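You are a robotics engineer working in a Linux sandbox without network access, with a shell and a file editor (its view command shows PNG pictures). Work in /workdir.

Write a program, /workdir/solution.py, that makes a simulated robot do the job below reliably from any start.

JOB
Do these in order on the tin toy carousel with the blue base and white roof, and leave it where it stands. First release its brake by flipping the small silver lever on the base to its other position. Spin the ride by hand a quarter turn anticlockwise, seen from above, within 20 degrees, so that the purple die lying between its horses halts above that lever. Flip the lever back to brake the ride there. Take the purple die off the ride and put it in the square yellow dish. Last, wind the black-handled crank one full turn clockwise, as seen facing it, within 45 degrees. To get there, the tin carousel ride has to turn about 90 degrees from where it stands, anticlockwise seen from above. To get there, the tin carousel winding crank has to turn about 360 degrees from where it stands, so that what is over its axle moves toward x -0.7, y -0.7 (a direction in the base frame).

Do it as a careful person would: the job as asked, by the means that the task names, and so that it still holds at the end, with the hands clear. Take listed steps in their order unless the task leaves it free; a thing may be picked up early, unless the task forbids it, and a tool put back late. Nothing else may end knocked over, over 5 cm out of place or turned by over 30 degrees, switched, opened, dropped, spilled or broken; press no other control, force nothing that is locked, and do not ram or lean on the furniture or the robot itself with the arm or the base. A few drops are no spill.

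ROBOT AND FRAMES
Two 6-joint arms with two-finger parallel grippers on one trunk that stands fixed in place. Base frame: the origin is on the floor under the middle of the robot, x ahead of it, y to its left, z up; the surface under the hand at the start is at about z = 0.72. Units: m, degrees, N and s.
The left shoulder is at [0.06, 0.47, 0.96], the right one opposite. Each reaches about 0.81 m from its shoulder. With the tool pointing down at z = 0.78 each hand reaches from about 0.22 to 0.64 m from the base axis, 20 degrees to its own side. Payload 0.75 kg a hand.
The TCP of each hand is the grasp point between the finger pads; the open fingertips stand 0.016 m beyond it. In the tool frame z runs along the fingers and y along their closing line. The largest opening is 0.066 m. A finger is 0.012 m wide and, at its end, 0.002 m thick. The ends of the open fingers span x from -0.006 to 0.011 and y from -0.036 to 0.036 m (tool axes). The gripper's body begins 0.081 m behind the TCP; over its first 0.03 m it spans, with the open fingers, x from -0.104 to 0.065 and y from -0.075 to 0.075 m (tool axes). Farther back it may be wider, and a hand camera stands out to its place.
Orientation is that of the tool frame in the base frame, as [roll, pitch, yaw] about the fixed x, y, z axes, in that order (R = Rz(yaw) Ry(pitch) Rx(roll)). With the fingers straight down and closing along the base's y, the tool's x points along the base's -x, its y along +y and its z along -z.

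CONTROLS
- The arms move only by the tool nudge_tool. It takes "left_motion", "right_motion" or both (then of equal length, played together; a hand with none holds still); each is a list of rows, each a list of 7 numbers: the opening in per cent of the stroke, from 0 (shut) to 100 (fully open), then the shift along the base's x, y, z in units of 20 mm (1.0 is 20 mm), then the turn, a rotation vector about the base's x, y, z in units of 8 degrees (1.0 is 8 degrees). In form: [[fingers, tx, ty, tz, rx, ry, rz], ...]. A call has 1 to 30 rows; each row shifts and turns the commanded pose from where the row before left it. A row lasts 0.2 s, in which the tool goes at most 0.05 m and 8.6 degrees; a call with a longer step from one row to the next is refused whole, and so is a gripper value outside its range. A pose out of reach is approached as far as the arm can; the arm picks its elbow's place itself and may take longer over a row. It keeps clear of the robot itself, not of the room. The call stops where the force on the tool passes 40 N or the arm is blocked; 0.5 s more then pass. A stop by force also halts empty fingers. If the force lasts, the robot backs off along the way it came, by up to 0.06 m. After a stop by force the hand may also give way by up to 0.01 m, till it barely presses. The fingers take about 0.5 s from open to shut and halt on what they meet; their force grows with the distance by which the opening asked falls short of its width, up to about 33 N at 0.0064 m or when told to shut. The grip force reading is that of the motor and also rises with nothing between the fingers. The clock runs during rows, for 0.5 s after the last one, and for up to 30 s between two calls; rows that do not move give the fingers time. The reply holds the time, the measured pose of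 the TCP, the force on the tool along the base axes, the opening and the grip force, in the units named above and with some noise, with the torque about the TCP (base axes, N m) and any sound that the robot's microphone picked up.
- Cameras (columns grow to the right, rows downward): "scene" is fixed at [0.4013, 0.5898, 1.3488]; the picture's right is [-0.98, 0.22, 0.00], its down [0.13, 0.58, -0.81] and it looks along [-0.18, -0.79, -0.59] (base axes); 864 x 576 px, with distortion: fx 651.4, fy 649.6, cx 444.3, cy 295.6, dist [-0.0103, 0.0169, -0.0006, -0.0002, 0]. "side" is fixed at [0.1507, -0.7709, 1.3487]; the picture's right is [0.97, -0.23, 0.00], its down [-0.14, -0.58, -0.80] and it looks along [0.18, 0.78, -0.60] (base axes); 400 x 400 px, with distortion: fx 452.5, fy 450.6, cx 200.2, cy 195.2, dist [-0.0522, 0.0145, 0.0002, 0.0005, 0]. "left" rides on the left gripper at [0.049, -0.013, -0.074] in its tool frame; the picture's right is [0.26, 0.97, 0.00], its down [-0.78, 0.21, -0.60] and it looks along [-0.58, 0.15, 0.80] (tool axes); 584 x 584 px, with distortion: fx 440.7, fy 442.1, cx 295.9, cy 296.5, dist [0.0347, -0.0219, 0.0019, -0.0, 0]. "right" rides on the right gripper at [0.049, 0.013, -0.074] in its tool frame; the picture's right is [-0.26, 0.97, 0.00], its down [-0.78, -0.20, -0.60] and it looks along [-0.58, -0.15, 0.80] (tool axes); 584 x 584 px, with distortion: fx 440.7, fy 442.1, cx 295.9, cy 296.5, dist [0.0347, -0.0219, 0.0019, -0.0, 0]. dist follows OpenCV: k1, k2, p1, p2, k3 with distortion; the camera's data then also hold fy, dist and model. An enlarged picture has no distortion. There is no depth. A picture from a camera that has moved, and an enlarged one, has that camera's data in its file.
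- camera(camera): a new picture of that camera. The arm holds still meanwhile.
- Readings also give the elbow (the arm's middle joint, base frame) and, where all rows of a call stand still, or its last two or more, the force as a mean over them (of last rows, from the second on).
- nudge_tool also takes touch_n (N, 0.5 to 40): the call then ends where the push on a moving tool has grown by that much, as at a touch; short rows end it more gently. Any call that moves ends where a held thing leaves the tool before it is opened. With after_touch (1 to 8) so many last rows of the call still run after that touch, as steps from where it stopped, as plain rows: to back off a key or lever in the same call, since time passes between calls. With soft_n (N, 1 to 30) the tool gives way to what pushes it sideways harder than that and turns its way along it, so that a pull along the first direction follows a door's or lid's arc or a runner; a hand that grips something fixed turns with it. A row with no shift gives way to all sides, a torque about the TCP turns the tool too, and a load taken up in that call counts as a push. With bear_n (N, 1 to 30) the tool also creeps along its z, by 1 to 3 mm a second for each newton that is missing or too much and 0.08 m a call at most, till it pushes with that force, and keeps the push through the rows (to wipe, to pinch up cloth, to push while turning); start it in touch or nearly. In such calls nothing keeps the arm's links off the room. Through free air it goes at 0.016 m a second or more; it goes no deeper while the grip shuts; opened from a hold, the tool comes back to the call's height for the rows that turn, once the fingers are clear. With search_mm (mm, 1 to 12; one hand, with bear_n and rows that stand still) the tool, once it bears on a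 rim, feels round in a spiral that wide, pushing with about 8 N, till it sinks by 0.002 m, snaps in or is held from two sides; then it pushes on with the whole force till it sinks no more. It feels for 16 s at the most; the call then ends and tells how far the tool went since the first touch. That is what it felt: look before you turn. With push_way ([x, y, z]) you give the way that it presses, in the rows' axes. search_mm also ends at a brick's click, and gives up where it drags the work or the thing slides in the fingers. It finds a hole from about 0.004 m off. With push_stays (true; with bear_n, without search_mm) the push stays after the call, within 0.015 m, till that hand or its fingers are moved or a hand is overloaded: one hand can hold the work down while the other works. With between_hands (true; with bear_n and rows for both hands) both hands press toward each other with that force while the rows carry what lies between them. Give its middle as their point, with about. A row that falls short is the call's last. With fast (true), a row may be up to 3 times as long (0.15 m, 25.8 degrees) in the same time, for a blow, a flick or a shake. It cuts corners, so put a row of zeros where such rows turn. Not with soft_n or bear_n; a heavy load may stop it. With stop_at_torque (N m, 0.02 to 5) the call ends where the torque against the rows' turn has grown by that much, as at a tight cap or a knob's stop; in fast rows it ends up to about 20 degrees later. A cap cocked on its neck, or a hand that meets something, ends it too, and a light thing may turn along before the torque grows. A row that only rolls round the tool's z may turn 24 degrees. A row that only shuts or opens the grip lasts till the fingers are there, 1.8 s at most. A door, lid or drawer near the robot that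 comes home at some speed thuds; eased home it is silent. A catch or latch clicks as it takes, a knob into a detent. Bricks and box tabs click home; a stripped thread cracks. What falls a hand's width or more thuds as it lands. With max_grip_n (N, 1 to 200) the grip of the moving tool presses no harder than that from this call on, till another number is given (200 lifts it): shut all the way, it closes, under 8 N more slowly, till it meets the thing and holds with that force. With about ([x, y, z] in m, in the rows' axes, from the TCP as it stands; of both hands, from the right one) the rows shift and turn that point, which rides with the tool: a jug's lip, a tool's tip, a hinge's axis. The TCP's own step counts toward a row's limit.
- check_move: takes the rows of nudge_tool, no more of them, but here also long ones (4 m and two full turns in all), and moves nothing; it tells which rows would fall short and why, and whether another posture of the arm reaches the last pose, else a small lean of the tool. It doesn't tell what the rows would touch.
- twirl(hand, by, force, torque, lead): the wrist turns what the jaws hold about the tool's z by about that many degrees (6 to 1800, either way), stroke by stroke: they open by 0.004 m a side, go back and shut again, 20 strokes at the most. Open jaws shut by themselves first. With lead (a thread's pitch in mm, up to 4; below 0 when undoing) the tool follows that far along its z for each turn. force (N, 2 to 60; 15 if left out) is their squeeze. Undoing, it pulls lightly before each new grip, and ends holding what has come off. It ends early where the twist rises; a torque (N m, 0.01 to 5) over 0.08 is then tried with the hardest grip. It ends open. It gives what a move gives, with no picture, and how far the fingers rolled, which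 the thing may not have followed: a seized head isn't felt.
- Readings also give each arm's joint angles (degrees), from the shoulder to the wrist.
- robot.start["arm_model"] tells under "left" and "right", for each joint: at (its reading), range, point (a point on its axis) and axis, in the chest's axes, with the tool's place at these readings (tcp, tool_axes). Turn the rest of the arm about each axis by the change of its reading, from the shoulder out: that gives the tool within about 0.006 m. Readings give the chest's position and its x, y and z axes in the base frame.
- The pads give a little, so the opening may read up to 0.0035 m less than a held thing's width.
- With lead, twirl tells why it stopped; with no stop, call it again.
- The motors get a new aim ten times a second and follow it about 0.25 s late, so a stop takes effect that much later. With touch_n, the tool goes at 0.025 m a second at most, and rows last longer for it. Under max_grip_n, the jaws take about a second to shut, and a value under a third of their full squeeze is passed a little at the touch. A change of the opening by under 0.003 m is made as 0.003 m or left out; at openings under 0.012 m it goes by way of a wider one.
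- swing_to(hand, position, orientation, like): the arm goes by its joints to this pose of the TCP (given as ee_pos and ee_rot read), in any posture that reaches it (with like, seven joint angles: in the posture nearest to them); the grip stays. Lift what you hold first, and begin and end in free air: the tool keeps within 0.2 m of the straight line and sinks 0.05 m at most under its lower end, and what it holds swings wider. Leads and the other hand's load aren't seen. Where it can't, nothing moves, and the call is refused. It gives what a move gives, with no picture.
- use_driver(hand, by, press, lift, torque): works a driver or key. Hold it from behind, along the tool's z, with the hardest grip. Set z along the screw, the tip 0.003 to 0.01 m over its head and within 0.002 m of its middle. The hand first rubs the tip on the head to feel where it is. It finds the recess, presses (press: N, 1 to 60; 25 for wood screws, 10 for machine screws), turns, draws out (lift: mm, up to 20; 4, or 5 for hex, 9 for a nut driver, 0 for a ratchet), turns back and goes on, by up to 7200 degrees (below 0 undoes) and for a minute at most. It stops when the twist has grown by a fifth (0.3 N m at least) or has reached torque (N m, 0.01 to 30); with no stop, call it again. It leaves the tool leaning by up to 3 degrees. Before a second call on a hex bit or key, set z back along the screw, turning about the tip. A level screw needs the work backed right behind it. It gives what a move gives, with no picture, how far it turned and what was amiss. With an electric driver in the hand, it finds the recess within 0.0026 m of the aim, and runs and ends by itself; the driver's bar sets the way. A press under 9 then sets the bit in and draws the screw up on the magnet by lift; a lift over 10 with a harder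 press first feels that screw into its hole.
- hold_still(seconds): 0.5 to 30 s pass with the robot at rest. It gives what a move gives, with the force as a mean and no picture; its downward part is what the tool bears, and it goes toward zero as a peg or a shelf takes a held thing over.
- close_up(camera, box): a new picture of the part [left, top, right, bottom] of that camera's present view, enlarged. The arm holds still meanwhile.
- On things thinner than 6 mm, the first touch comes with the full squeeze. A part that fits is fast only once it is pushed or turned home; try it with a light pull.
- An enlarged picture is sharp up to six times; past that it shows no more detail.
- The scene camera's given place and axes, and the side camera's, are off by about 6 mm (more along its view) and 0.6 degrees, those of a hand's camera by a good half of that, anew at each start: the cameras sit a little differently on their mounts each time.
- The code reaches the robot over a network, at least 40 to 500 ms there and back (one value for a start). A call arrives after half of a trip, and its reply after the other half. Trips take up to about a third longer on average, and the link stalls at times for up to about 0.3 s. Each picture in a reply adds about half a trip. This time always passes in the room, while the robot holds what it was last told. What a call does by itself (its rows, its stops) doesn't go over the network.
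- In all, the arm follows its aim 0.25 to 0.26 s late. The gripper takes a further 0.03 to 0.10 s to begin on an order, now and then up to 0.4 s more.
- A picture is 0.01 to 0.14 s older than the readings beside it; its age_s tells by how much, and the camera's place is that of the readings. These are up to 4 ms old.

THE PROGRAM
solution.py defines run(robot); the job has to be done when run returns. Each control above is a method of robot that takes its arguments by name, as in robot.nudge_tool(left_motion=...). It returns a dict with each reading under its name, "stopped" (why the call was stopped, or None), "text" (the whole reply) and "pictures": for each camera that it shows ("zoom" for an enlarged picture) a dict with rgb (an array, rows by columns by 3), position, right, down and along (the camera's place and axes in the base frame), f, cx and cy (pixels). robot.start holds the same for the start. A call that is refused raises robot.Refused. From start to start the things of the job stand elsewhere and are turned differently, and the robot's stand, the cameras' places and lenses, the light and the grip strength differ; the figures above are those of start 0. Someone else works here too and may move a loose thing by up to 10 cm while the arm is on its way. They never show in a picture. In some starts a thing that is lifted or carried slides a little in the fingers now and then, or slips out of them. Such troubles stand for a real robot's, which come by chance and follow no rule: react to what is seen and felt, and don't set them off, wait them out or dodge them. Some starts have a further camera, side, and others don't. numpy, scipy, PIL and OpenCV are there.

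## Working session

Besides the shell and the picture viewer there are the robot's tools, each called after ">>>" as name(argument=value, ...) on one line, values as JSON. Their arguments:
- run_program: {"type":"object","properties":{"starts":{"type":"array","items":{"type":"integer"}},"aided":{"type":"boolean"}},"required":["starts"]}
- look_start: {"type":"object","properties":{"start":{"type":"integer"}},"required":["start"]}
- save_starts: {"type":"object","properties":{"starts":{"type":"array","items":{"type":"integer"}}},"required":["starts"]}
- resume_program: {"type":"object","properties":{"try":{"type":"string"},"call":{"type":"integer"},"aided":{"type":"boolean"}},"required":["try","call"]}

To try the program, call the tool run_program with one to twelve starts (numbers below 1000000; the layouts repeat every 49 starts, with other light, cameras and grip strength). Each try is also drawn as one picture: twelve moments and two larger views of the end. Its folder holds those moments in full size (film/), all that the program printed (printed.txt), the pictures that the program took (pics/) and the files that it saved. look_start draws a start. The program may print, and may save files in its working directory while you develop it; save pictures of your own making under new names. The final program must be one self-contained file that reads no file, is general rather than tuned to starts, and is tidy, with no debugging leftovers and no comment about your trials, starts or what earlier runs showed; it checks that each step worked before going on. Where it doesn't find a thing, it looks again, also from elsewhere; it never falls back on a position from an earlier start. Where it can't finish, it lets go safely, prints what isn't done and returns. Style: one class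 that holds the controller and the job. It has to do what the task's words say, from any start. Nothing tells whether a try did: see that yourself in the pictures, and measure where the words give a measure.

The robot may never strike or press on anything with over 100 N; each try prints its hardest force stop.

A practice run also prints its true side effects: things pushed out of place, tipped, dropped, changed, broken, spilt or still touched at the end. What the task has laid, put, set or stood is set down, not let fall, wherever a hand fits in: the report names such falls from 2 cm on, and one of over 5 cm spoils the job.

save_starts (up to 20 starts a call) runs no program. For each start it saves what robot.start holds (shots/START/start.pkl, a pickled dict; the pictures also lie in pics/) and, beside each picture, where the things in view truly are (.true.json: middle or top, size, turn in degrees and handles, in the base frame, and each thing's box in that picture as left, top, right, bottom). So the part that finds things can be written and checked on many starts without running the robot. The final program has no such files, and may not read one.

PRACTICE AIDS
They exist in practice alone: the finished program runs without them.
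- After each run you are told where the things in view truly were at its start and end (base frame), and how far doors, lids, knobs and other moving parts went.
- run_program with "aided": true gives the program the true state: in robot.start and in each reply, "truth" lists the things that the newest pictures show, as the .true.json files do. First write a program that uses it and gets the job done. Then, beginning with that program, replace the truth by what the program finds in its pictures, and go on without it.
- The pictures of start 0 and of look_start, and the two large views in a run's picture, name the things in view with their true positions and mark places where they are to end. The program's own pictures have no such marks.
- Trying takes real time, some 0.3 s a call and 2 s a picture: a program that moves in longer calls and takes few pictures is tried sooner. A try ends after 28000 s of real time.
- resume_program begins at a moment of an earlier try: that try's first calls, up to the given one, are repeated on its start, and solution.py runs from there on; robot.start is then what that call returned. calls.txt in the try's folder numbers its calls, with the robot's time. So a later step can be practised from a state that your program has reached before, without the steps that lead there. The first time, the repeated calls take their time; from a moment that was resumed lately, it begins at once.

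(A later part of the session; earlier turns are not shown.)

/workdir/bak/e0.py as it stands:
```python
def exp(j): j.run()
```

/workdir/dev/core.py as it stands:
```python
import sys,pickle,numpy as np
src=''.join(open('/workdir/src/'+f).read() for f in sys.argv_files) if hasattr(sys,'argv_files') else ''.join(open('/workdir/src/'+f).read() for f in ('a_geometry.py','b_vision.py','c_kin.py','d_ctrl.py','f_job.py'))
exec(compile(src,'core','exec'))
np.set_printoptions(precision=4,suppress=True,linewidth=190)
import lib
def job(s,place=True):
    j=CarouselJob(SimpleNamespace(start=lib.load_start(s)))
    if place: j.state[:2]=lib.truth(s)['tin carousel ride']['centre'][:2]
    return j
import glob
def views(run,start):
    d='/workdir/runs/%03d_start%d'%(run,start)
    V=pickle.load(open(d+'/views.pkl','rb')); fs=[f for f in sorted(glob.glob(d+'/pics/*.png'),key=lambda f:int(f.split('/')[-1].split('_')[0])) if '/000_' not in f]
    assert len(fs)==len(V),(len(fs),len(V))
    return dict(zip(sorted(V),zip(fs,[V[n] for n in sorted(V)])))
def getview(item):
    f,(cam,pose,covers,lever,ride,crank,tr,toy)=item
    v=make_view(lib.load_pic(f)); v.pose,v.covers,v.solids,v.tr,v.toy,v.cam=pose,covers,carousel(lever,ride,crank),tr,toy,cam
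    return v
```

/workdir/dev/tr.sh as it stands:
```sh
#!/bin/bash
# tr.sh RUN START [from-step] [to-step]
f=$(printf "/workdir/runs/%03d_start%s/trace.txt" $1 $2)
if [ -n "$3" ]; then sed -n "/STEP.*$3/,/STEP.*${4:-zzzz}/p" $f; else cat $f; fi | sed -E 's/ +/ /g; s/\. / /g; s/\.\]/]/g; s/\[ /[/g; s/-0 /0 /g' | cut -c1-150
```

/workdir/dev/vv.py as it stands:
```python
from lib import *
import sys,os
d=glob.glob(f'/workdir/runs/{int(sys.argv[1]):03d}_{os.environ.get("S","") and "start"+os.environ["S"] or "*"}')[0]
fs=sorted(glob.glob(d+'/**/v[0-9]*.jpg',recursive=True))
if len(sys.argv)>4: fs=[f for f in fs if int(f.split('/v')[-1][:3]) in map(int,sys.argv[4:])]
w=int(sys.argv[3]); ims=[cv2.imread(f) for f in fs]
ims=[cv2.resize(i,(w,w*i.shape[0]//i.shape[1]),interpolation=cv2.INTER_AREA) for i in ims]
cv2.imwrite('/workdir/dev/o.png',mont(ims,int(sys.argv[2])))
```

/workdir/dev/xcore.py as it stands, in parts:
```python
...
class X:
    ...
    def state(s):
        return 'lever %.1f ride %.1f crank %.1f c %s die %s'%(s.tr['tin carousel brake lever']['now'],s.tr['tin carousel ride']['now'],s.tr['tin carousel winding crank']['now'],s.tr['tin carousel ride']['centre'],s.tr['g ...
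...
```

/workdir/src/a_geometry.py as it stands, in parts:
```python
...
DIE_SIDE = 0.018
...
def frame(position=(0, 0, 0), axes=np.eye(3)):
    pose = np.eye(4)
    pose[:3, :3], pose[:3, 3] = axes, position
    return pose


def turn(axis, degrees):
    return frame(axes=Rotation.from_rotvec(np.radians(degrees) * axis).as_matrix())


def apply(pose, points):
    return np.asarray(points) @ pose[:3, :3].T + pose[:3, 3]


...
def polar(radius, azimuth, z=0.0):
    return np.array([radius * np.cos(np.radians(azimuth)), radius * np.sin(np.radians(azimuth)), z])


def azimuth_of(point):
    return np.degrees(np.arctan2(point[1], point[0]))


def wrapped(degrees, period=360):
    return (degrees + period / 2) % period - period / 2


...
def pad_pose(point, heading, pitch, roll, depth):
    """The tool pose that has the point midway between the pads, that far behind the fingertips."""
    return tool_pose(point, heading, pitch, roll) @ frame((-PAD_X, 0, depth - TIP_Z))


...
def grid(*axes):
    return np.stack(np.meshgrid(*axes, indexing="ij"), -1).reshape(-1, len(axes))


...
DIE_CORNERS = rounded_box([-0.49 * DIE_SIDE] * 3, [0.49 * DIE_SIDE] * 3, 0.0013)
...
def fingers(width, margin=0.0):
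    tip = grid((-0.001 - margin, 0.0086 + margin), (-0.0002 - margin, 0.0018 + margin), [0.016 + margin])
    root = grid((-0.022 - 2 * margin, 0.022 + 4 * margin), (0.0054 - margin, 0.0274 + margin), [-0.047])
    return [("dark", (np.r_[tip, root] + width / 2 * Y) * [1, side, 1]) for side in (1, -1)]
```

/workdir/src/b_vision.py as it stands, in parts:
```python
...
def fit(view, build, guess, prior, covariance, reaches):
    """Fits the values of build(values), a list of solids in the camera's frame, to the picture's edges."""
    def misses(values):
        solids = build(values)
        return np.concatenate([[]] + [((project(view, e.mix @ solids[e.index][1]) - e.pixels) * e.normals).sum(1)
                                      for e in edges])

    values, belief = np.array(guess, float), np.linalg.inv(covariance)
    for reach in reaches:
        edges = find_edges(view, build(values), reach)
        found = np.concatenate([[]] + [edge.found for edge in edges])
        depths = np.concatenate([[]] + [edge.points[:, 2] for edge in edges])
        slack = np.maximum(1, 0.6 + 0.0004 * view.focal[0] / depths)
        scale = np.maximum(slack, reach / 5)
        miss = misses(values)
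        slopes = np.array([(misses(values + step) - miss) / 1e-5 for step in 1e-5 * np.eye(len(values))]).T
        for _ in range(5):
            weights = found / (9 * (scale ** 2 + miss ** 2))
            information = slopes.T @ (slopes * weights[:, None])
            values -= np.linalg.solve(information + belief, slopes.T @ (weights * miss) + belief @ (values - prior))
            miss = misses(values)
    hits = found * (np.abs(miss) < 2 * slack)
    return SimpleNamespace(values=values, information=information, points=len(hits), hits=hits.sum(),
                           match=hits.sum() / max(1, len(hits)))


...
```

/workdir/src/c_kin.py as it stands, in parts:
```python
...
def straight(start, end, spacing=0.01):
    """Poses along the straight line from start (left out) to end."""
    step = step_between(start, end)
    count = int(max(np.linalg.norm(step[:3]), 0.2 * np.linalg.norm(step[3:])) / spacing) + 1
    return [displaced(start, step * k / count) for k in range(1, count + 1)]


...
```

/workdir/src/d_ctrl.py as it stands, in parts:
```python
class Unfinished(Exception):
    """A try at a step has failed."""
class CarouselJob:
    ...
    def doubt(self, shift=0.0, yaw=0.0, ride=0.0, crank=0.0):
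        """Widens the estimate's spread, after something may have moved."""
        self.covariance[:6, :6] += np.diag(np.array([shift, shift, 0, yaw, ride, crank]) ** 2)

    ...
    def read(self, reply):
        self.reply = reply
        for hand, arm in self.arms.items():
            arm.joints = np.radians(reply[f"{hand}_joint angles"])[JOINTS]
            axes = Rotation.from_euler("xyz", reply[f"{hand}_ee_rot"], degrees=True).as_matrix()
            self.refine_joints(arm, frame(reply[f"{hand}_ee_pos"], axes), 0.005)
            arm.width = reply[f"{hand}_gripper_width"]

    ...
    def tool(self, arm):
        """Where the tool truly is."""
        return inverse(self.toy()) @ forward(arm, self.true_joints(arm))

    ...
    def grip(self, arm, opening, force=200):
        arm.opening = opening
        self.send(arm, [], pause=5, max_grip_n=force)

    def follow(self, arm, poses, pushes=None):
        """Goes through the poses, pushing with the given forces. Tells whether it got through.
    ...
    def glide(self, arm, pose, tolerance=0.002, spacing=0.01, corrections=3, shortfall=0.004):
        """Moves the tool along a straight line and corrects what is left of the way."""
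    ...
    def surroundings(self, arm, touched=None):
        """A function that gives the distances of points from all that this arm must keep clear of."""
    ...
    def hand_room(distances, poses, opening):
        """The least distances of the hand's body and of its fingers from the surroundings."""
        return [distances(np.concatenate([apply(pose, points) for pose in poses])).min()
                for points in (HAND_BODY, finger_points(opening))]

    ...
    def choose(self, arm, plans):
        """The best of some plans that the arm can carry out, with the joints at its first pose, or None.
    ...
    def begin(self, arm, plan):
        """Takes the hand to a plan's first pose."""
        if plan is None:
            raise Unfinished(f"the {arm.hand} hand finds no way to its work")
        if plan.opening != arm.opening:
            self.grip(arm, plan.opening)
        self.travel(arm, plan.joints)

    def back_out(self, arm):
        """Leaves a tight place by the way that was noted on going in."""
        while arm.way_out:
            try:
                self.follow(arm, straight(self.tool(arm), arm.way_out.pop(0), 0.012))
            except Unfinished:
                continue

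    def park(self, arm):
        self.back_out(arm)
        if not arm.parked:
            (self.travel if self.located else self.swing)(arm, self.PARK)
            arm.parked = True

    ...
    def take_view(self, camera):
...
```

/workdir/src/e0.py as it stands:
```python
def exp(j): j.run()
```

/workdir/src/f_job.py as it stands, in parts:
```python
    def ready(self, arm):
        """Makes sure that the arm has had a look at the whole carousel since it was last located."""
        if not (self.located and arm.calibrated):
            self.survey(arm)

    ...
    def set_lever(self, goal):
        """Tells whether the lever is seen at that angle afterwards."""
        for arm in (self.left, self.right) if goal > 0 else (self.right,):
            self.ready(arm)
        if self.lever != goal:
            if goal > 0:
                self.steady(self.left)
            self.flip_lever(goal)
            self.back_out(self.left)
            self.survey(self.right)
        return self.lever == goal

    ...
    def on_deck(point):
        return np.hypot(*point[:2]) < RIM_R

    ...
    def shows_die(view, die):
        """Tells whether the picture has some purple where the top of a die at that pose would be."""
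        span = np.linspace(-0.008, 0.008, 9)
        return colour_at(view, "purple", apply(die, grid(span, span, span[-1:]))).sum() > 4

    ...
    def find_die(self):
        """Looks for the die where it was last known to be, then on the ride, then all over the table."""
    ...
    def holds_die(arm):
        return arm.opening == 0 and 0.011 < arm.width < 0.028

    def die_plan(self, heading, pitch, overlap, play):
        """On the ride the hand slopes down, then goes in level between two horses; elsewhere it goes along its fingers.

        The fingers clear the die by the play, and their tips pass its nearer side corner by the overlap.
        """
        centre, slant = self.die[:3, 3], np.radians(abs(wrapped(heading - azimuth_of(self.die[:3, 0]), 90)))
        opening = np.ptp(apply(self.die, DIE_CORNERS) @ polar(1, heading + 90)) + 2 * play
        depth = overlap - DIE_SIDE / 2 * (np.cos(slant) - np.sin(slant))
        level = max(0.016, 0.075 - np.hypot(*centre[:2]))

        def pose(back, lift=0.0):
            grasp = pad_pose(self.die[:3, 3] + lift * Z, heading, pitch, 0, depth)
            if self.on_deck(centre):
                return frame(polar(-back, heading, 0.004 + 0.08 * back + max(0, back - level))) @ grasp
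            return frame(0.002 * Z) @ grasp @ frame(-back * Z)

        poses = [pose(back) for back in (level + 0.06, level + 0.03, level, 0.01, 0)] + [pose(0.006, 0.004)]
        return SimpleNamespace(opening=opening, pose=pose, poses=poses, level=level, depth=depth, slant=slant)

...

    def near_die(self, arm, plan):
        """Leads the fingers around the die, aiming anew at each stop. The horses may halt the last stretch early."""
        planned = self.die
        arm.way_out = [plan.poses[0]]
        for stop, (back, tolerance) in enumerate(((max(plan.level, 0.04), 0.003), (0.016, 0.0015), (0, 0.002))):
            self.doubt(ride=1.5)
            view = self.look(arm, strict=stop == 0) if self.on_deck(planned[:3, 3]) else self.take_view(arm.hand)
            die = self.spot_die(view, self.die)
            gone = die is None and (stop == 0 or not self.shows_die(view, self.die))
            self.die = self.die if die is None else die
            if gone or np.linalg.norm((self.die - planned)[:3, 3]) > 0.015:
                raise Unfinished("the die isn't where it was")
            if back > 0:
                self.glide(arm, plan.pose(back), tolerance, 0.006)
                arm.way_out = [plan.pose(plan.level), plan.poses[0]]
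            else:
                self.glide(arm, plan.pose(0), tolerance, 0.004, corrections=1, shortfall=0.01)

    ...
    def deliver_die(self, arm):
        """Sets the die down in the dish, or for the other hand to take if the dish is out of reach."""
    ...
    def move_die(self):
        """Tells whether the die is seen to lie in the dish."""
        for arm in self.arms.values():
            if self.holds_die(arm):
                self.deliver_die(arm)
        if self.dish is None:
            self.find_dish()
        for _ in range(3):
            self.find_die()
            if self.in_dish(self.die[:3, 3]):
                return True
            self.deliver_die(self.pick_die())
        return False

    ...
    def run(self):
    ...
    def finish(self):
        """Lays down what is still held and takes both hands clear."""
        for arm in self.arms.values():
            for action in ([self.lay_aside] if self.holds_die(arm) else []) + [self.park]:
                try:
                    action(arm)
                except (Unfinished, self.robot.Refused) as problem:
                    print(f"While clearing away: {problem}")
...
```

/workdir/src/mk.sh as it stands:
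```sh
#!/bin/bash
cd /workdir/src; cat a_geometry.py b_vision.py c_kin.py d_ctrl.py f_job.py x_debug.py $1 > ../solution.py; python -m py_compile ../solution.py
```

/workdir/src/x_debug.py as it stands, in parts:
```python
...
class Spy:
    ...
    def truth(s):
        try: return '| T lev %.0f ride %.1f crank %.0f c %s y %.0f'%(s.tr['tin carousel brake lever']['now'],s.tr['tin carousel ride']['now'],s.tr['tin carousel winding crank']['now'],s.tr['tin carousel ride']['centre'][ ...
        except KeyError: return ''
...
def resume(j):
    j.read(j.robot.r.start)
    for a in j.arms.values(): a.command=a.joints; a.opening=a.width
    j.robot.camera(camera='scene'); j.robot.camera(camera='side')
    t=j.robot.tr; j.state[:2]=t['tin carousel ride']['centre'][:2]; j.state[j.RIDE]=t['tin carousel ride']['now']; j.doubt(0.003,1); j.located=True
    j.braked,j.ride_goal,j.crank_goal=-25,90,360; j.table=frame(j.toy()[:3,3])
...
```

```bash
cd /workdir/src; python - <<'E'
def rep(s,old,new):
    assert s.count(old)==1,(s.count(old),old); return s.replace(old,new)
s=open('f_job.py').read()
a=s.index('    def die_plan('); b=s.index('    def near_die(')
new='''    def die_plan(self, heading, pitch, opening, depth, rise=0.0):
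        """The way to where the die's middle lies that deep behind the fingertips, or to that much above it.

        On the ride the hand slopes down, then goes in level between two horses; elsewhere it goes along its fingers.
        """
        centre = self.die[:3, 3]
        level = max(0.016, 0.075 - np.hypot(*centre[:2]))

        def pose(back, lift=0.0):
            grasp = pad_pose(self.die[:3, 3] + (rise + lift) * Z, heading, pitch, 0, depth)
            if self.on_deck(centre):
                return frame(polar(-back, heading, 0.004 + 0.08 * back + max(0, back - level))) @ grasp
            return frame(0.002 * Z) @ grasp @ frame(-back * Z)

        poses = [pose(back) for back in (level + 0.06, level + 0.03, level, 0.01, 0)]
        return SimpleNamespace(opening=opening, pose=pose, poses=poses, level=level, depth=depth, heading=heading)

    def gap_headings(self):
        """Headings into that gap between the horses which is nearest to the die."""
        azimuth = azimuth_of(self.die[:3, 3])
        return azimuth - wrapped(azimuth - self.ride, 90) + 180 + np.arange(-39, 40, 3)

    def pick_plans(self):
        """The fingers clear the die by some play, and their tips pass its nearer side corner by some overlap."""
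        distances, plans = self.surroundings(self.right), []
        if self.on_deck(self.die[:3, 3]):
            choices = [(heading, pitch, *grasp) for heading, pitch in grid(self.gap_headings(), (19, 23))
                       for grasp in ((0.004, 0.002), (0.005, 0.003), (0.008, 0.0035), (0.012, 0.0045))]
        else:
            choices = grid(azimuth_of(self.die[:3, 0]) + np.arange(0, 360, 15), (50, 65, 80), [0.013], [0.009])
        for heading, pitch, overlap, play in choices:
            slant = np.radians(abs(wrapped(heading - azimuth_of(self.die[:3, 0]), 90)))
            opening = np.ptp(apply(self.die, DIE_CORNERS) @ polar(1, heading + 90)) + 2 * play
            plan = self.die_plan(heading, pitch, opening, overlap - DIE_SIDE / 2 * (np.cos(slant) - np.sin(slant)))
            body, tips = self.hand_room(distances, plan.poses + [plan.pose(0.006, 0.004)], opening)
            risk = np.exp(-np.array([0.6 * body, tips, play - 0.001]) / 0.002).sum()
            plan.merit, plan.room = 0.15 * overlap - 0.002 * slant - 0.006 * risk, min(body, tips)
            plan.name = (wrapped(heading), pitch, overlap * 1e3, play * 1e3, body * 1e3, tips * 1e3)  # DEV
            plans.append(plan)
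        return plans

    def draw_plans(self):
        """The shut fingertips go to just above the die."""
        distances, plans = self.surroundings(self.right), []
        for heading, pitch in grid(self.gap_headings(), (15, 17, 19, 21)):
            plan = self.die_plan(heading, pitch, 0.0, 0.002, 0.011)
            body, tips = self.hand_room(distances, plan.poses + [plan.pose(0, -0.003)], 0)
            plan.room = min(body, tips)
            plan.merit = min(body, 0.005) + min(tips, 0.008) + 0.0001 * pitch
            plan.name = (wrapped(heading), pitch, body * 1e3, tips * 1e3)  # DEV
            plans.append(plan)
        return plans

    def choose_hand(self, plans, least_room):
        """The arm that gets at the die best and its plan, or None. The right one is nearer the dish."""
        plans, options = [plan for plan in plans if plan.room > least_room], []
        for arm, bonus in ((self.right, 0.006), (self.left, 0)):
            plan = self.choose(arm, plans)
            if plan:
                options.append((plan.score + bonus, arm, plan))
        return max(options, key=lambda option: option[0])[1:] if options else None

    def draw_die(self, arm, plan):
        """Rests the fingertips on the die and draws it outward, to where there is room to grip it."""
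        self.near_die(arm, plan)
        start = plan.pose(0, -0.003)
        self.follow(arm, [start], [-3 * Z])
        self.take_view(arm.hand)  # DEV
        poses = straight(start, frame(polar(-0.035, plan.heading)) @ start, 0.004)
        self.follow(arm, poses, [-3 * Z] * len(poses))
        self.take_view(arm.hand)  # DEV
        arm.way_out = [plan.pose(0.035, 0.003), plan.poses[0]]
        self.back_out(arm)
        self.doubt(0.002, 1, 3)

    def pick_die(self, arm, plan):
        self.near_die(arm, plan)
        self.grip(arm, 0)
        arm.depth, arm.way_out = plan.depth, [plan.pose(back, 0.004) for back in (plan.level, plan.level + 0.06)]
        if self.holds_die(arm):
            self.glide(arm, frame(0.004 * Z) @ self.tool(arm), corrections=1, shortfall=0.02)
        else:
            self.grip(arm, plan.opening)
        self.back_out(arm)
        self.doubt(0.002, 1, 3)
        if not self.holds_die(arm):
            raise Unfinished("the die isn't in the fingers")

    def fetch_die(self):
        """Takes the die toward the dish; where it lies too tight for open fingers, just draws it out."""
        for arm in self.arms.values():
            self.park(arm)
        plans = self.pick_plans()
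        pick = self.choose_hand(plans, 0)
        if pick is None and self.on_deck(self.die[:3, 3]):
            draw = self.choose_hand(self.draw_plans(), -0.002)
            if draw:
                return self.draw_die(*draw)
        pick = pick or self.choose_hand(plans, -0.004)
        if pick is None:
            raise Unfinished("no hand gets at the die")
        self.pick_die(*pick)
        self.deliver_die(pick[0])

'''
s=s[:a]+new+s[b:]
s=rep(s,'''        planned = self.die
        arm.way_out''','''        self.ready(arm)
        self.begin(arm, plan)
        planned = self.die
        arm.way_out''')
s=rep(s,"            self.deliver_die(self.pick_die())\n","            self.fetch_die()\n")
s=rep(s,'''        for _ in range(3):
            self.find_die()''','''        for _ in range(5):
            self.find_die()''')
s=rep(s,'Leads the fingers around the die','Leads the fingers to the die')
open('f_job.py','w').write(s)
E
./mk.sh e0.py; cd ../dev; cat > t80.py <<'E'
from core import *
for s in (39,41,19,17,37,43,30):
    j=job(s); T=lib.truth(s); p=np.array(T['game die']['centre'])-T['tin carousel ride']['centre']
    for a in j.arms.values(): a.joints=j.PARK
    out=[]
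    j.state[j.RIDE]=ride=88; j.die=turn(Z,ride)@frame((*p[:2],0.1228))@turn(Z,T['game die']['yaw'])
    plans=j.draw_plans()
    for a in (j.right,j.left):
        b=j.choose(a,plans); out.append(None if b is None else (np.round(b.name,1).tolist(),round(float(b.merit)*1e3,1)))
    print(s,out)
E
python t80.py
```

```text
39 [([10.0, 17.0, 5.4, 7.9], 14.6), ([10.0, 17.0, 5.4, 7.9], 14.6)]
41 [([7.0, 15.0, 8.1, 6.9], 13.4), ([-2.0, 17.0, 4.9, 1.7], 8.3)]
19 [([7.0, 15.0, 8.1, 7.1], 13.6), ([7.0, 17.0, 4.8, 6.8], 13.4)]
17 [([13.0, 15.0, 5.1, -6.8], -0.3), ([-17.0, 17.0, 4.0, 2.5], 8.2)]
37 [([1.0, 15.0, 8.0, -4.5], 2.0), ([-26.0, 15.0, 4.4, 3.7], 9.6)]
43 [([-11.0, 17.0, 4.8, 4.6], 11.2), ([-14.0, 17.0, 4.8, 1.9], 8.4)]
30 [([-14.0, 17.0, 4.8, 5.8], 12.3), ([-14.0, 17.0, 4.8, 5.8], 12.3)]
```

```bash
cd /workdir/src; cat > e25.py <<'E'
def exp(j):
    j.keep_ride=j.wind_crank=lambda: True
    j.run()
E
./mk.sh e25.py
```

```text
(no output)
```

>>> run_program(starts=[17,37,39,43], aided=true)

```text
start 17: the program ran to its end; ended at 868 s after 426 calls; force stops 0; side effects: none; picture: runs/050_start17/film.png
truly, at the start (base frame, m): tin carousel brake lever middle [0.38, 0.051, 0.763], turned to -0.0 degrees (shut 0.0, open 50.0); tin carousel ride middle [0.52, 0.05, 0.95], turned to 0.0 degrees (shut 0.0, open 360.0); game die middle [0.51, 0.074, 0.843], turned -145.0 degrees; finished badge dish middle [0.387, -0.341, 0.732], turned 43.0 degrees; tin carousel winding crank middle [0.404, 0.166, 0.744], turned to -0.0 degrees (shut 0.0, open 360.0); tin carousel middle [0.52, 0.05, 0.773], turned -135.0 degrees
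truly, at the end (base frame, m): tin carousel brake lever middle [0.384, 0.056, 0.763], turned to -0.0 degrees (shut 0.0, open 50.0); tin carousel ride middle [0.524, 0.056, 0.95], turned to 77.4 degrees (shut 0.0, open 360.0); game die middle [0.491, 0.013, 0.843], turned -61.0 degrees; finished badge dish middle [0.387, -0.341, 0.732], turned 43.0 degrees; tin carousel winding crank middle [0.407, 0.171, 0.744], turned to -0.0 degrees (shut 0.0, open 360.0); toy truck middle [0.33, -0.51, 0.733], turned -140.0 degrees; toy robot middle [0.36, -0.67, 0.786], turned -90.0 degrees; soft dusting brush middle [0.48, -0.57, 0.74], turned -90.0 degrees
truly, parts that move: tin carousel brake lever turns from 0 (shut) to 50 (open) degrees: -0 at the start, -0 to 50 on the way, -0 at the end; tin carousel ride turns from 0 (shut) to 360 (open) degrees: 0 at the start, -1.9 to 90.3 on the way, 77.4 at the end; tin carousel winding crank turns from 0 (shut) to 360 (open) degrees: -0 at the start, -0 to -0 on the way, -0 at the end
Setback in putting the die in the dish: it hasn't come out right
Setback in putting the die in the dish: it found no way there; nothing moved
Setback in putting the die in the dish: the die isn't where it was
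Setback in putting the die in the dish: the die isn't where it was
Setback in putting the die in the dish: the die isn't where it was
Setback in putting the die in the dish: the die isn't where it was
Not done: putting the die in the dish, checking the ride, winding the crank, checking the ride again
cpu 175

start 37: the program ran to its end; ended at 428 s after 229 calls; force stops 0; side effects: none; picture: runs/050_start37/film.png
truly, at the start (base frame, m): tin carousel brake lever middle [0.38, 0.051, 0.763], turned to -0.0 degrees (shut 0.0, open 50.0); tin carousel ride middle [0.52, 0.05, 0.95], turned to 0.0 degrees (shut 0.0, open 360.0); game die middle [0.503, 0.08, 0.843], turned -42.0 degrees; finished badge dish middle [0.548, -0.294, 0.732], turned 129.0 degrees; tin carousel winding crank middle [0.404, 0.166, 0.744], turned to -0.0 degrees (shut 0.0, open 360.0); tin carousel middle [0.52, 0.05, 0.773], turned -135.0 degrees
truly, at the end (base frame, m): tin carousel brake lever middle [0.38, 0.051, 0.763], turned to -0.0 degrees (shut 0.0, open 50.0); tin carousel ride middle [0.52, 0.05, 0.95], turned to 88.1 degrees (shut 0.0, open 360.0); game die middle [0.489, 0.034, 0.843], turned 46.0 degrees; finished badge dish middle [0.548, -0.294, 0.732], turned 129.0 degrees; tin carousel winding crank middle [0.404, 0.166, 0.744], turned to 0.0 degrees (shut 0.0, open 360.0); toy truck middle [0.33, -0.51, 0.733], turned -140.0 degrees; toy robot middle [0.36, -0.67, 0.786], turned -90.0 degrees; soft dusting brush middle [0.48, -0.57, 0.74], turned -90.0 degrees
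truly, parts that move: tin carousel brake lever turns from 0 (shut) to 50 (open) degrees: -0 at the start, -0 to 50 on the way, -0 at the end; tin carousel ride turns from 0 (shut) to 360 (open) degrees: 0 at the start, -1.1 to 88.2 on the way, 88.1 at the end; tin carousel winding crank turns from 0 (shut) to 360 (open) degrees: -0 at the start, -0 to -0 on the way, 0 at the end
Setback in putting the die in the dish: the die isn't where it was
Setback in putting the die in the dish: the die isn't where it was
Setback in putting the die in the dish: the die isn't where it was
Setback in putting the die in the dish: the die isn't where it was
Setback in putting the die in the dish: the die isn't where it was
Setback in putting the die in the dish: the die isn't where it was
Not done: putting the die in the dish, checking the ride, winding the crank, checking the ride again
cpu 85

start 39: the program ran to its end; ended at 762 s after 450 calls; force stops 0; side effects: none; picture: runs/050_start39/film.png
truly, at the start (base frame, m): tin carousel brake lever middle [0.38, 0.001, 0.763], turned to -0.0 degrees (shut 0.0, open 50.0); tin carousel ride middle [0.52, 0.0, 0.95], turned to 0.0 degrees (shut 0.0, open 360.0); game die middle [0.538, 0.042, 0.843], turned -18.0 degrees; finished badge dish middle [0.356, -0.307, 0.732], turned 64.0 degrees; tin carousel winding crank middle [0.404, 0.116, 0.744], turned to -0.0 degrees (shut 0.0, open 360.0); tin carousel middle [0.52, 0.0, 0.773], turned -135.0 degrees
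truly, at the end (base frame, m): tin carousel brake lever middle [0.382, 0.001, 0.763], turned to -0.0 degrees (shut 0.0, open 50.0); tin carousel ride middle [0.522, 0.0, 0.95], turned to 126.2 degrees (shut 0.0, open 360.0); game die middle [0.497, -0.003, 0.843], turned 91.0 degrees; finished badge dish middle [0.356, -0.307, 0.732], turned 64.0 degrees; tin carousel winding crank middle [0.406, 0.116, 0.744], turned to 0.0 degrees (shut 0.0, open 360.0); toy truck middle [0.33, -0.56, 0.733], turned -140.0 degrees; toy robot middle [0.36, -0.72, 0.786], turned -90.0 degrees
truly, parts that move: tin carousel brake lever turns from 0 (shut) to 50 (open) degrees: -0 at the start, -0 to 50 on the way, -0 at the end; tin carousel ride turns from 0 (shut) to 360 (open) degrees: 0 at the start, -1.8 to 126.2 on the way, 126.2 at the end; tin carousel winding crank turns from 0 (shut) to 360 (open) degrees: -0 at the start, -0 to -0 on the way, 0 at the end
Setback in putting the die in the dish: it hasn't come out right
Setback in putting the die in the dish: it hasn't come out right
Setback in putting the die in the dish: the die isn't where it was
Not done: putting the die in the dish, checking the ride, winding the crank, checking the ride again
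cpu 165

start 43: the program ran to its end; ended at 727 s after 408 calls; force stops 0; side effects: none; picture: runs/050_start43/film.png
truly, at the start (base frame, m): tin carousel brake lever middle [0.38, -0.099, 0.763], turned to -0.0 degrees (shut 0.0, open 50.0); tin carousel ride middle [0.52, -0.1, 0.95], turned to 0.0 degrees (shut 0.0, open 360.0); game die middle [0.521, -0.071, 0.843], turned -91.0 degrees; finished badge dish middle [0.528, -0.43, 0.732], turned 136.0 degrees; tin carousel winding crank middle [0.404, 0.016, 0.744], turned to -0.0 degrees (shut 0.0, open 360.0); tin carousel middle [0.52, -0.1, 0.773], turned -135.0 degrees
truly, at the end (base frame, m): tin carousel brake lever middle [0.389, -0.1, 0.763], turned to -0.0 degrees (shut 0.0, open 50.0); tin carousel ride middle [0.529, -0.1, 0.95], turned to 113.1 degrees (shut 0.0, open 360.0); game die middle [0.508, -0.109, 0.843], turned 17.0 degrees; finished badge dish middle [0.528, -0.43, 0.732], turned 136.0 degrees; tin carousel winding crank middle [0.412, 0.015, 0.744], turned to 0.0 degrees (shut 0.0, open 360.0); toy truck middle [0.33, -0.66, 0.733], turned -140.0 degrees
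truly, parts that move: tin carousel brake lever turns from 0 (shut) to 50 (open) degrees: -0 at the start, -0 to 50 on the way, -0 at the end; tin carousel ride turns from 0 (shut) to 360 (open) degrees: 0 at the start, -1.5 to 116.9 on the way, 113.1 at the end; tin carousel winding crank turns from 0 (shut) to 360 (open) degrees: -0 at the start, -0 to -0 on the way, 0 at the end
Setback in putting the die in the dish: the die isn't where it was
Setback in putting the die in the dish: the die isn't where it was
Setback in putting the die in the dish: the die isn't where it was
Setback in putting the die in the dish: the die isn't where it was
Setback in putting the die in the dish: the die isn't where it was
Setback in putting the die in the dish: the die isn't where it was
Not done: putting the die in the dish, checking the ride, winding the crank, checking the ride again
cpu 158
```

```bash
cd /workdir/dev; ./tr.sh 50 39 putting | grep -vE "overlap|dish|parts" | sed -E 's/crank -?[0-9]+ //g; s/T lev 0//' | cut -c1-125 | sed -n 5,62p; echo; ./tr.sh 50 37 putting | grep -vE "overlap|dish|parts" | sed -E 's/crank -?[0-9]+ //g; s/T lev 0//' | cut -c1-125 | sed -n 5,22p
```

```text
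 die 100 [-41.3 18.8 122.8] yaw 50 sc 0.64 T [-41 20 123] yaw 70
 die 101 [-42.1 19.4 122.8] yaw 69 sc 0.74 T [-41 20 123] yaw 70
 plan r 0 0.0s None
 plan l 0 0.0s None
 plan r 41 0.0s [9.1786 17 5.9548 7.9469] merit 14.6 score 12.3 q [75 37 90 -90 61 -56]
 plan l 41 0.0s [9.1786 17 5.9548 7.9469] merit 14.6 score 12.3 q [76 43 78 -78 77 -61]
 grip 104 r F [2 -2 -10] w 0.0 g 26
 look 108 r m 0.74 h 139 jump [1 -0.5 -0.4] 0.4 ride 87.2 yaw -0.7 |  ride 87.3 c [0.52, 0.0] y 0
 die 108 [-42.2 20.9 122.8] yaw 72 sc 0.54 T [-41 20 123] yaw 70
 glide 108 111 r err [0.4 -0.5 -2.1] F [6 18 -10] w 0.0 g 26 |  ride 87.3 c [0.52, 0.0] y 0
 look 112 r m 0.63 h 82 jump [0.2 -0.4 -0.4] 0.1 ride 87.4 yaw -0.7 |  ride 87.3 c [0.52, 0.0] y 0
 die 112 [-41.9 20.6 122.8] yaw 74 sc 0.68 T [-41 20 123] yaw 70
 glide 112 113 r err [-0.5 0.7 -0.2] F [-9 -16 6] w 0.0 g 26 |  ride 87.3 c [0.52, 0.0] y 0
 look 114 r m 0.54 h 54 jump [0.1 -0.6 -0.7] 0.2 ride 87.7 yaw -0.6 |  ride 87.3 c [0.52, 0.0] y 0
 die 114 [-42.1 20.3 122.8] yaw 70 sc 0.51 T [-41 20 123] yaw 70
 glide 114 115 r err [-0.8 0.9 -1 ] F [-8 -18 6] w 0.0 g 26 |  ride 87.2 c [0.52, 0.0] y 0
 push 116 r 3 err [0 -1 -7] F [-2 -3 4] w 0.0 g 26 |  ride 87.2 c [0.52, 0.0] y 0
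 push 118 r 3 err [-2 -2 -10] F [9 17 -11] w 0.0 g 26 |  ride 88.2 c [0.52, 0.0] y 0
 grip 122 r F [6 18 -7] w 66.0 g 0
 plan r 30 0.0s [] merit 92.7 score 91.9 q [93 29 106 -78 79 -10]
 look 125 r m 0.86 h 289 jump [-0.4 1.4 0.1] 0.2 ride 88.1 yaw -0.7 |  ride 88.2 c [0.52, 0.0] y 0
 look 126 r m 0.88 h 296 jump [0.2 -0.4 -0.8] 0.1 ride 88.2 yaw -0.7 |  ride 88.2 c [0.52, 0.0] y 0
 die 126 [-27.4 17.2 122.8] yaw 49 sc 0.63 T [-28 18 123] yaw 74
 die 127 [-28.7 17.3 122.8] yaw 77 sc 0.75 T [-28 18 123] yaw 74
 plan r 0 0.0s None
 plan l 0 0.0s None
 plan r 18 0.0s [7.1623 15 8.0413 5.1274] merit 11.6 score 9.3 q [75 39 88 -90 64 -56]
 plan l 18 0.0s [7.1623 15 8.0413 5.1274] merit 11.6 score 9.3 q [76 43 81 -81 76 -59]
 grip 130 r F [2 -1 -8] w 0.0 g 26
 look 134 r m 0.86 h 175 jump [0.8 -0.5 -0.3] 0.3 ride 88.5 yaw -0.7 |  ride 88.2 c [0.52, 0.0] y 0
 die 134 [-28.7 18.6 122.8] yaw 74 sc 0.58 T [-28 18 123] yaw 74
 glide 134 135 r err [0.1 -0.5 -2.2] F [-5 -12 5] w 0.0 g 26 |  ride 88.2 c [0.52, 0.0] y 0
 look 136 r m 0.57 h 88 jump [-0.2 -0.2 -0.6] 0.2 ride 88.4 yaw -0.7 |  ride 88.2 c [0.52, 0.0] y 0
 die 136 [-28.8 18.5 122.8] yaw 78 sc 0.65 T [-28 18 123] yaw 74
 glide 136 137 r err [-0.3 -0.9 -0.4] F [-9 -17 6] w 0.0 g 26 |  ride 88.2 c [0.52, 0.0] y 0
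 look 138 r m 0.62 h 58 jump [0.2 -0.5 -0.3] 0.2 ride 88.7 yaw -0.7 |  ride 88.2 c [0.52, 0.0] y 0
 die 138 [-29 18 122.8] yaw 75 sc 0.51 T [-28 18 123] yaw 74
 glide 138 139 r err [-0.9 1 1.1] F [-11 -17 6] w 0.0 g 26 |  ride 87.5 c [0.52, 0.0] y 0
 push 140 r 3 err [-2 1 -7] F [-9 -12 7] w 0.0 g 26 |  ride 81.0 c [0.52, 0.0] y 0
 push 142 r 3 err [0 -4 -10] F [10 17 -11] w 0.0 g 26 |  ride 86.3 c [0.52, 0.0] y 0
 grip 146 r F [4 18 -8] w 65.7 g 0
 plan r 30 0.0s [] merit 92.6 score 91.8 q [93 29 106 -78 79 -10]
 look 149 r m 0.89 h 299 jump [-0.3 -0.2 0.1] 0.0 ride 86.7 yaw -0.8 |  ride 86.3 c [0.52, 0.0] y 0
 look 150 r m 0.87 h 291 jump [0.1 -0.3 -0.1] 0.2 ride 86.6 yaw -0.8 |  ride 86.3 c [0.52, 0.0] y 0
 die 150 [-19.2 17.5 122.8] yaw 3 sc 0.71 T [-19 17 123] yaw 81
 die 151 [-20.3 17 122.8] yaw 86 sc 0.76 T [-19 17 123] yaw 81
 plan r 0 0.0s None
 plan l 0 0.0s None
 plan r 12 0.0s [5.6417 17 3.5893 3.0467] merit 8.3 score 6.0 q [75 39 86 -87 64 -59]
 plan l 12 0.0s [5.6417 17 3.5893 3.0467] merit 8.3 score 6.0 q [75 41 83 -81 73 -59]
 grip 154 r F [5 -1 -5] w 0.0 g 23
 look 159 r m 0.88 h 184 jump [0.6 0 -0.2] 0.2 ride 86.8 yaw -0.8 |  ride 86.3 c [0.52, 0.0] y 0
 die 159 [-19.7 17.9 122.8] yaw 83 sc 0.68 T [-19 17 123] yaw 81
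 glide 159 160 r err [0.8 0.4 -1.9] F [-7 -18 6] w 0.0 g 23 |  ride 86.3 c [0.52, 0.0] y 0
 look 161 r m 0.55 h 72 jump [-0.3 -0.1 -0.6] 0.2 ride 86.7 yaw -0.8 |  ride 86.3 c [0.52, 0.0] y 0
 die 161 [-19.8 17.5 122.8] yaw 83 sc 0.87 T [-19 17 123] yaw 81
 glide 161 162 r err [0.5 -0.9 0.2] F [-9 -19 6] w 0.0 g 24 |  ride 86.3 c [0.52, 0.0] y 0
 look 163 r m 0.57 h 62 jump [-0.1 -0.4 -0.2] 0.2 ride 86.9 yaw -0.7 |  ride 86.3 c [0.52, 0.0] y 0

 die 99 [-30.5 -16.3 122.8] yaw 37 sc 0.85 T [-31 -16 123] yaw 46
 die 100 [-31.6 -16.4 122.8] yaw 43 sc 0.76 T [-31 -16 123] yaw 46
 plan r 0 0.0s None
 plan l 0 0.0s None
 plan r 15 0.0s None
 plan l 15 0.0s [-25.3692 15 5.4209 3.8861] merit 10.4 score 8.0 q [63 21 123 -129 48 -28]
 look 106 l m 0.77 h 105 jump [0.4 0.1 0.1] 0.2 ride 88.8 yaw -0.4 |  ride 88.1 c [0.52, 0.05] y 0
 die 106 [-31 -16.6 122.8] yaw 50 sc 0.35 T [-31 -16 123] yaw 46
 glide 106 107 l err [-0.4 -1.2 -0.1] F [-7 10 7] w 0.0 g 25 |  ride 88.1 c [0.52, 0.05] y 0
 look 108 l m 0.76 h 45 jump [-0.1 0.1 0.1] 0.1 ride 88.4 yaw -0.4 |  ride 88.1 c [0.52, 0.05] y 0
 die 108 [-31.3 -15.8 122.8] yaw 47 sc 0.66 T [-31 -16 123] yaw 46
 glide 108 109 l err [0.3 -0.5 0.5] F [-9 10 6] w 0.0 g 24 |  ride 88.1 c [0.52, 0.05] y 0
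 look 110 l m 0.79 h 50 jump [0.1 0.1 0.3] 0.0 ride 88.4 yaw -0.5 |  ride 88.1 c [0.52, 0.05] y 0
 die none 110
SETBACK 110 <run_path>.Unfinished: the die isn't where it was
 plan r 30 0.0s [] merit 97.6 score 95.9 q [82 23 89 -44 65 37]
 look 119 r m 0.92 h 289 jump [-0.7 0.5 -0.7] 0.1 ride 88.4 yaw -0.4 |  ride 88.1 c [0.52, 0.05] y 0
 look 120 r m 0.92 h 289 jump [0 0.2 -0.2] 0.0 ride 88.4 yaw -0.4 |  ride 88.1 c [0.52, 0.05] y 0
```

```bash
cd /workdir/dev; S=39 python vv.py 50 4 480 112 114 117 119
```

```text
(no output)
```

View /workdir/dev/o.png

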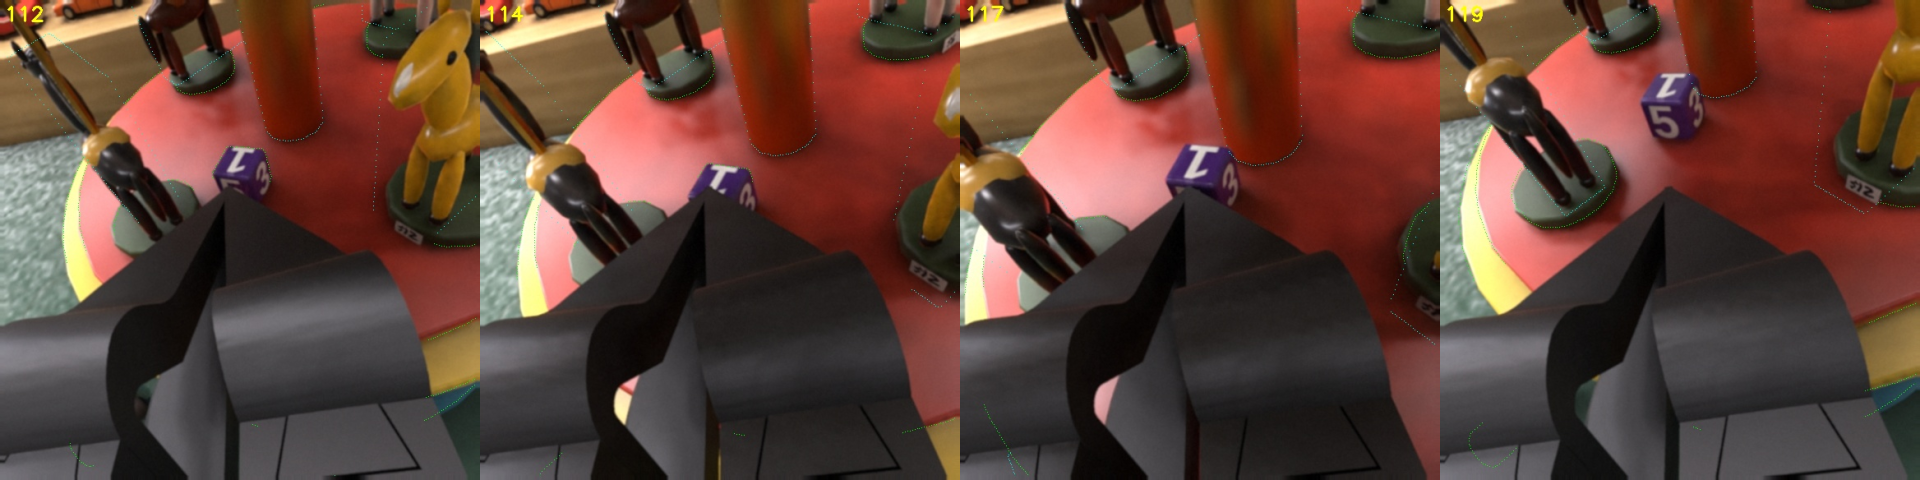

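```bash
cd /workdir/src; python - <<'E'
def rep(s,old,new):
    assert s.count(old)==1,(s.count(old),old); return s.replace(old,new)
s=open('f_job.py').read()
s=rep(s,"(15, 17, 19, 21)","(9, 11, 13, 15, 17)")
s=rep(s,"0.0, 0.002, 0.011)","0.0, 0.003, 0.0175)")
s=rep(s,"(stop == 0 or not self.shows_die(view, self.die))","(stop == 0 or plan.opening > 0 and not self.shows_die(view, self.die))")
s=rep(s,"start = plan.pose(0, -0.003)","start = plan.pose(0, -0.004)")
open('f_job.py','w').write(s)
E
cat > e23.py <<'E'
RESUME=39
def exp(j):
    resume(j)
    for _ in range(2):
        j.find_die()
        for a in j.arms.values(): j.park(a)
        j.draw_die(*j.choose_hand(j.draw_plans(),-0.002))
    j.find_die(); j.finish()
E
./mk.sh e23.py
```

```text
(no output)
```

>>> resume_program(try="050_start39", call=100, aided=true)

```text
start 39: the program crashed; ended at 169 s after 15 calls; force stops 0; side effects: none; picture: runs/051_start39/film.png
truly, at the start (base frame, m): tin carousel brake lever middle [0.38, 0.001, 0.763], turned to -0.0 degrees (shut 0.0, open 50.0); tin carousel ride middle [0.52, 0.0, 0.95], turned to 0.0 degrees (shut 0.0, open 360.0); game die middle [0.538, 0.042, 0.843], turned -18.0 degrees; finished badge dish middle [0.356, -0.307, 0.732], turned 64.0 degrees; tin carousel winding crank middle [0.404, 0.116, 0.744], turned to -0.0 degrees (shut 0.0, open 360.0); tin carousel middle [0.52, 0.0, 0.773], turned -135.0 degrees
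truly, at the end (base frame, m): tin carousel brake lever middle [0.38, 0.001, 0.763], turned to -0.0 degrees (shut 0.0, open 50.0); tin carousel ride middle [0.52, 0.0, 0.95], turned to 87.3 degrees (shut 0.0, open 360.0); game die middle [0.479, 0.02, 0.843], turned 69.0 degrees; finished badge dish middle [0.356, -0.307, 0.732], turned 64.0 degrees; tin carousel winding crank middle [0.404, 0.116, 0.744], turned to 0.0 degrees (shut 0.0, open 360.0); tin carousel middle [0.52, 0.0, 0.773], turned -135.0 degrees; toy truck middle [0.78, 0.07, 0.837], turned 8.0 degrees
truly, parts that move: tin carousel brake lever turns from 0 (shut) to 50 (open) degrees: -0 at the start, -0 to 50 on the way, -0 at the end; tin carousel ride turns from 0 (shut) to 360 (open) degrees: 0 at the start, -1.8 to 87.4 on the way, 87.3 at the end; tin carousel winding crank turns from 0 (shut) to 360 (open) degrees: -0 at the start, -0 to -0 on the way, 0 at the end
cpu 6
Traceback (most recent call last):
  File "solution.py", line 1706, in run
    try: exp(j)
         ~~~^^^
  File "solution.py", line 1714, in exp
    j.draw_die(*j.choose_hand(j.draw_plans(),-0.002))
    ~~~~~~~~~~^^^^^^^^^^^^^^^^^^^^^^^^^^^^^^^^^^^^^^^
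  File "solution.py", line 1362, in draw_die
    self.near_die(arm, plan)
    ~~~~~~~~~~~~~^^^^^^^^^^^
  File "solution.py", line 1415, in near_die
    raise Unfinished("the die isn't where it was")
<run_path>.Unfinished: the die isn't where it was
```

```bash
cd /workdir/dev; ./tr.sh 51 39 | grep -vE "overlap|dish|parts|look" | sed -E 's/crank -?[0-9]+ //g; s/T lev 0//' | cut -c1-125
```

```text
 grip 4 r F [1 -14 5] w 65.7 g 0
 plan r 30 0.0s [] merit 93.1 score 93.0 q [92 27 109 -79 78 -9]
 die 7 [-41.3 19.2 122.8] yaw 54 sc 0.63 T [-41 20 123] yaw 70
 die 8 [-41.6 19.9 122.8] yaw 71 sc 0.69 T [-41 20 123] yaw 70
 plan r 53 0.0s [9.5537 13 7.3447 9.0142] merit 14.3 score 12.0 q [74 37 91 -95 63 -53]
 plan l 53 0.0s [9.5537 13 7.3447 9.0142] merit 14.3 score 11.9 q [76 45 77 -82 79 -60]
 grip 11 r F [2 1 -5] w 0.0 g 26
 die none 15
```

```bash
cd /workdir/src; sed -i 's/gone = die is None and (stop == 0 or plan.opening > 0 and not/gone = die is None and plan.opening > 0 and (stop == 0 or not/' f_job.py; ./mk.sh e23.py
```

```text
(no output)
```

>>> resume_program(try="050_start39", call=100, aided=true)

```text
start 39: the program ran to its end; ended at 240 s after 63 calls; force stops 0; side effects: none; picture: runs/052_start39/film.png
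truly, at the start (base frame, m): tin carousel brake lever middle [0.38, 0.001, 0.763], turned to -0.0 degrees (shut 0.0, open 50.0); tin carousel ride middle [0.52, 0.0, 0.95], turned to 0.0 degrees (shut 0.0, open 360.0); game die middle [0.538, 0.042, 0.843], turned -18.0 degrees; finished badge dish middle [0.356, -0.307, 0.732], turned 64.0 degrees; tin carousel winding crank middle [0.404, 0.116, 0.744], turned to -0.0 degrees (shut 0.0, open 360.0); tin carousel middle [0.52, 0.0, 0.773], turned -135.0 degrees
truly, at the end (base frame, m): tin carousel brake lever middle [0.38, 0.001, 0.763], turned to -0.0 degrees (shut 0.0, open 50.0); tin carousel ride middle [0.52, 0.0, 0.95], turned to 99.8 degrees (shut 0.0, open 360.0); game die middle [0.477, 0.011, 0.843], turned 84.0 degrees; finished badge dish middle [0.356, -0.307, 0.732], turned 64.0 degrees; tin carousel winding crank middle [0.404, 0.116, 0.744], turned to 0.0 degrees (shut 0.0, open 360.0); toy truck middle [0.33, -0.56, 0.733], turned -140.0 degrees; toy robot middle [0.36, -0.72, 0.786], turned -90.0 degrees
truly, parts that move: tin carousel brake lever turns from 0 (shut) to 50 (open) degrees: -0 at the start, -0 to -0 on the way, -0 at the end; tin carousel ride turns from 0 (shut) to 360 (open) degrees: 0 at the start, 0 to 99.8 on the way, 99.8 at the end; tin carousel winding crank turns from 0 (shut) to 360 (open) degrees: -0 at the start, -0 to -0 on the way, 0 at the end
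cpu 16
```

```bash
cd /workdir/dev; ./tr.sh 52 39 | grep -vE "overlap|dish|parts|look" | sed -E 's/crank -?[0-9]+ //g; s/T lev 0//' | cut -c1-125
```

```text
 grip 4 r F [1 -14 4] w 65.7 g 0
 plan r 30 0.0s [] merit 93.1 score 93.0 q [92 27 109 -79 78 -9]
 die 7 [-41.3 19.3 122.8] yaw 55 sc 0.63 T [-41 20 123] yaw 70
 die 8 [-41.7 19.9 122.8] yaw 71 sc 0.68 T [-41 20 123] yaw 70
 plan r 53 0.0s [9.5398 13 7.3447 9.0821] merit 14.3 score 12.0 q [74 37 91 -95 63 -53]
 plan l 53 0.0s [9.5398 13 7.3447 9.0821] merit 14.3 score 12.0 q [76 45 77 -82 79 -60]
 grip 11 r F [-1 2 -11] w 0.0 g 26
 die none 15
 glide 15 19 r err [0.3 -0.5 -4 ] F [6 15 -9] w 0.0 g 26 |  ride 87.3 c [0.52, 0.0] y 0
 die 20 [-41.8 20.6 122.8] yaw 70 sc 0.51 T [-41 20 123] yaw 70
 glide 20 21 r err [0.2 0.5 0.4] F [-9 -16 7] w 0.0 g 26 |  ride 87.3 c [0.52, 0.0] y 0
 die none 22
 glide 22 23 r err [-0.6 0.2 -0.5] F [-10 -18 6] w 0.0 g 26 |  ride 87.3 c [0.52, 0.0] y 0
 push 24 r 3 err [0 1 -0] F [-5 -12 10] w 0.0 g 26 |  ride 86.0 c [0.52, 0.0] y 0
 push 26 r 3 err [-2 -3 -11] F [8 18 -11] w 0.0 g 26 |  ride 94.8 c [0.52, 0.0] y 0
 grip 30 r F [5 15 -6] w 66.0 g 0
 plan r 30 0.0s [] merit 92.9 score 92.1 q [92 28 106 -79 79 -10]
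 die 34 [-41.7 14.8 122.8] yaw 86 sc 0.74 T [-42 15 123] yaw 81
 die 35 [-42.3 14.5 122.8] yaw 83 sc 0.78 T [-42 15 123] yaw 81
 plan r 50 0.0s [16.6128 13 7.3447 7.8999] merit 14.2 score 11.9 q [72 32 101 -105 57 -46]
 plan l 50 0.1s [13.6128 13 7.3447 7.3113] merit 13.6 score 8.9 q [76 49 67 -79 83 -64]
 grip 38 r F [1 -2 -9] w 0.0 g 26
 die none 43
 glide 43 44 r err [-0.3 -0.7 -0.3] F [-7 -12 6] w 0.0 g 26 |  ride 94.8 c [0.52, 0.0] y 0
 die 45 [-42.6 15.2 122.8] yaw 81 sc 0.55 T [-42 15 123] yaw 81
 glide 45 47 r err [0.3 0.1 -0.7] F [-7 -16 7] w 0.0 g 26 |  ride 94.8 c [0.52, 0.0] y 0
 die none 48
 glide 48 49 r err [0 -0.4 -1.1] F [-8 -16 6] w 0.0 g 25 |  ride 94.8 c [0.52, 0.0] y 0
 push 50 r 3 err [1 0 -0] F [-6 -14 11] w 0.0 g 26 |  ride 93.7 c [0.52, 0.0] y 0
 push 52 r 3 err [-2 -2 -9] F [7 15 -12] w 0.0 g 26 |  ride 99.8 c [0.52, 0.0] y 0
 grip 56 r F [5 14 -8] w 65.7 g 0
 plan r 30 0.0s [] merit 92.7 score 91.9 q [92 29 106 -79 79 -10]
 die 60 [-42.5 10.6 122.8] yaw 2 sc 0.76 T [-43 11 123] yaw 85
 die 61 [-43.4 10.5 122.8] yaw 88 sc 0.80 T [-43 11 123] yaw 85
```

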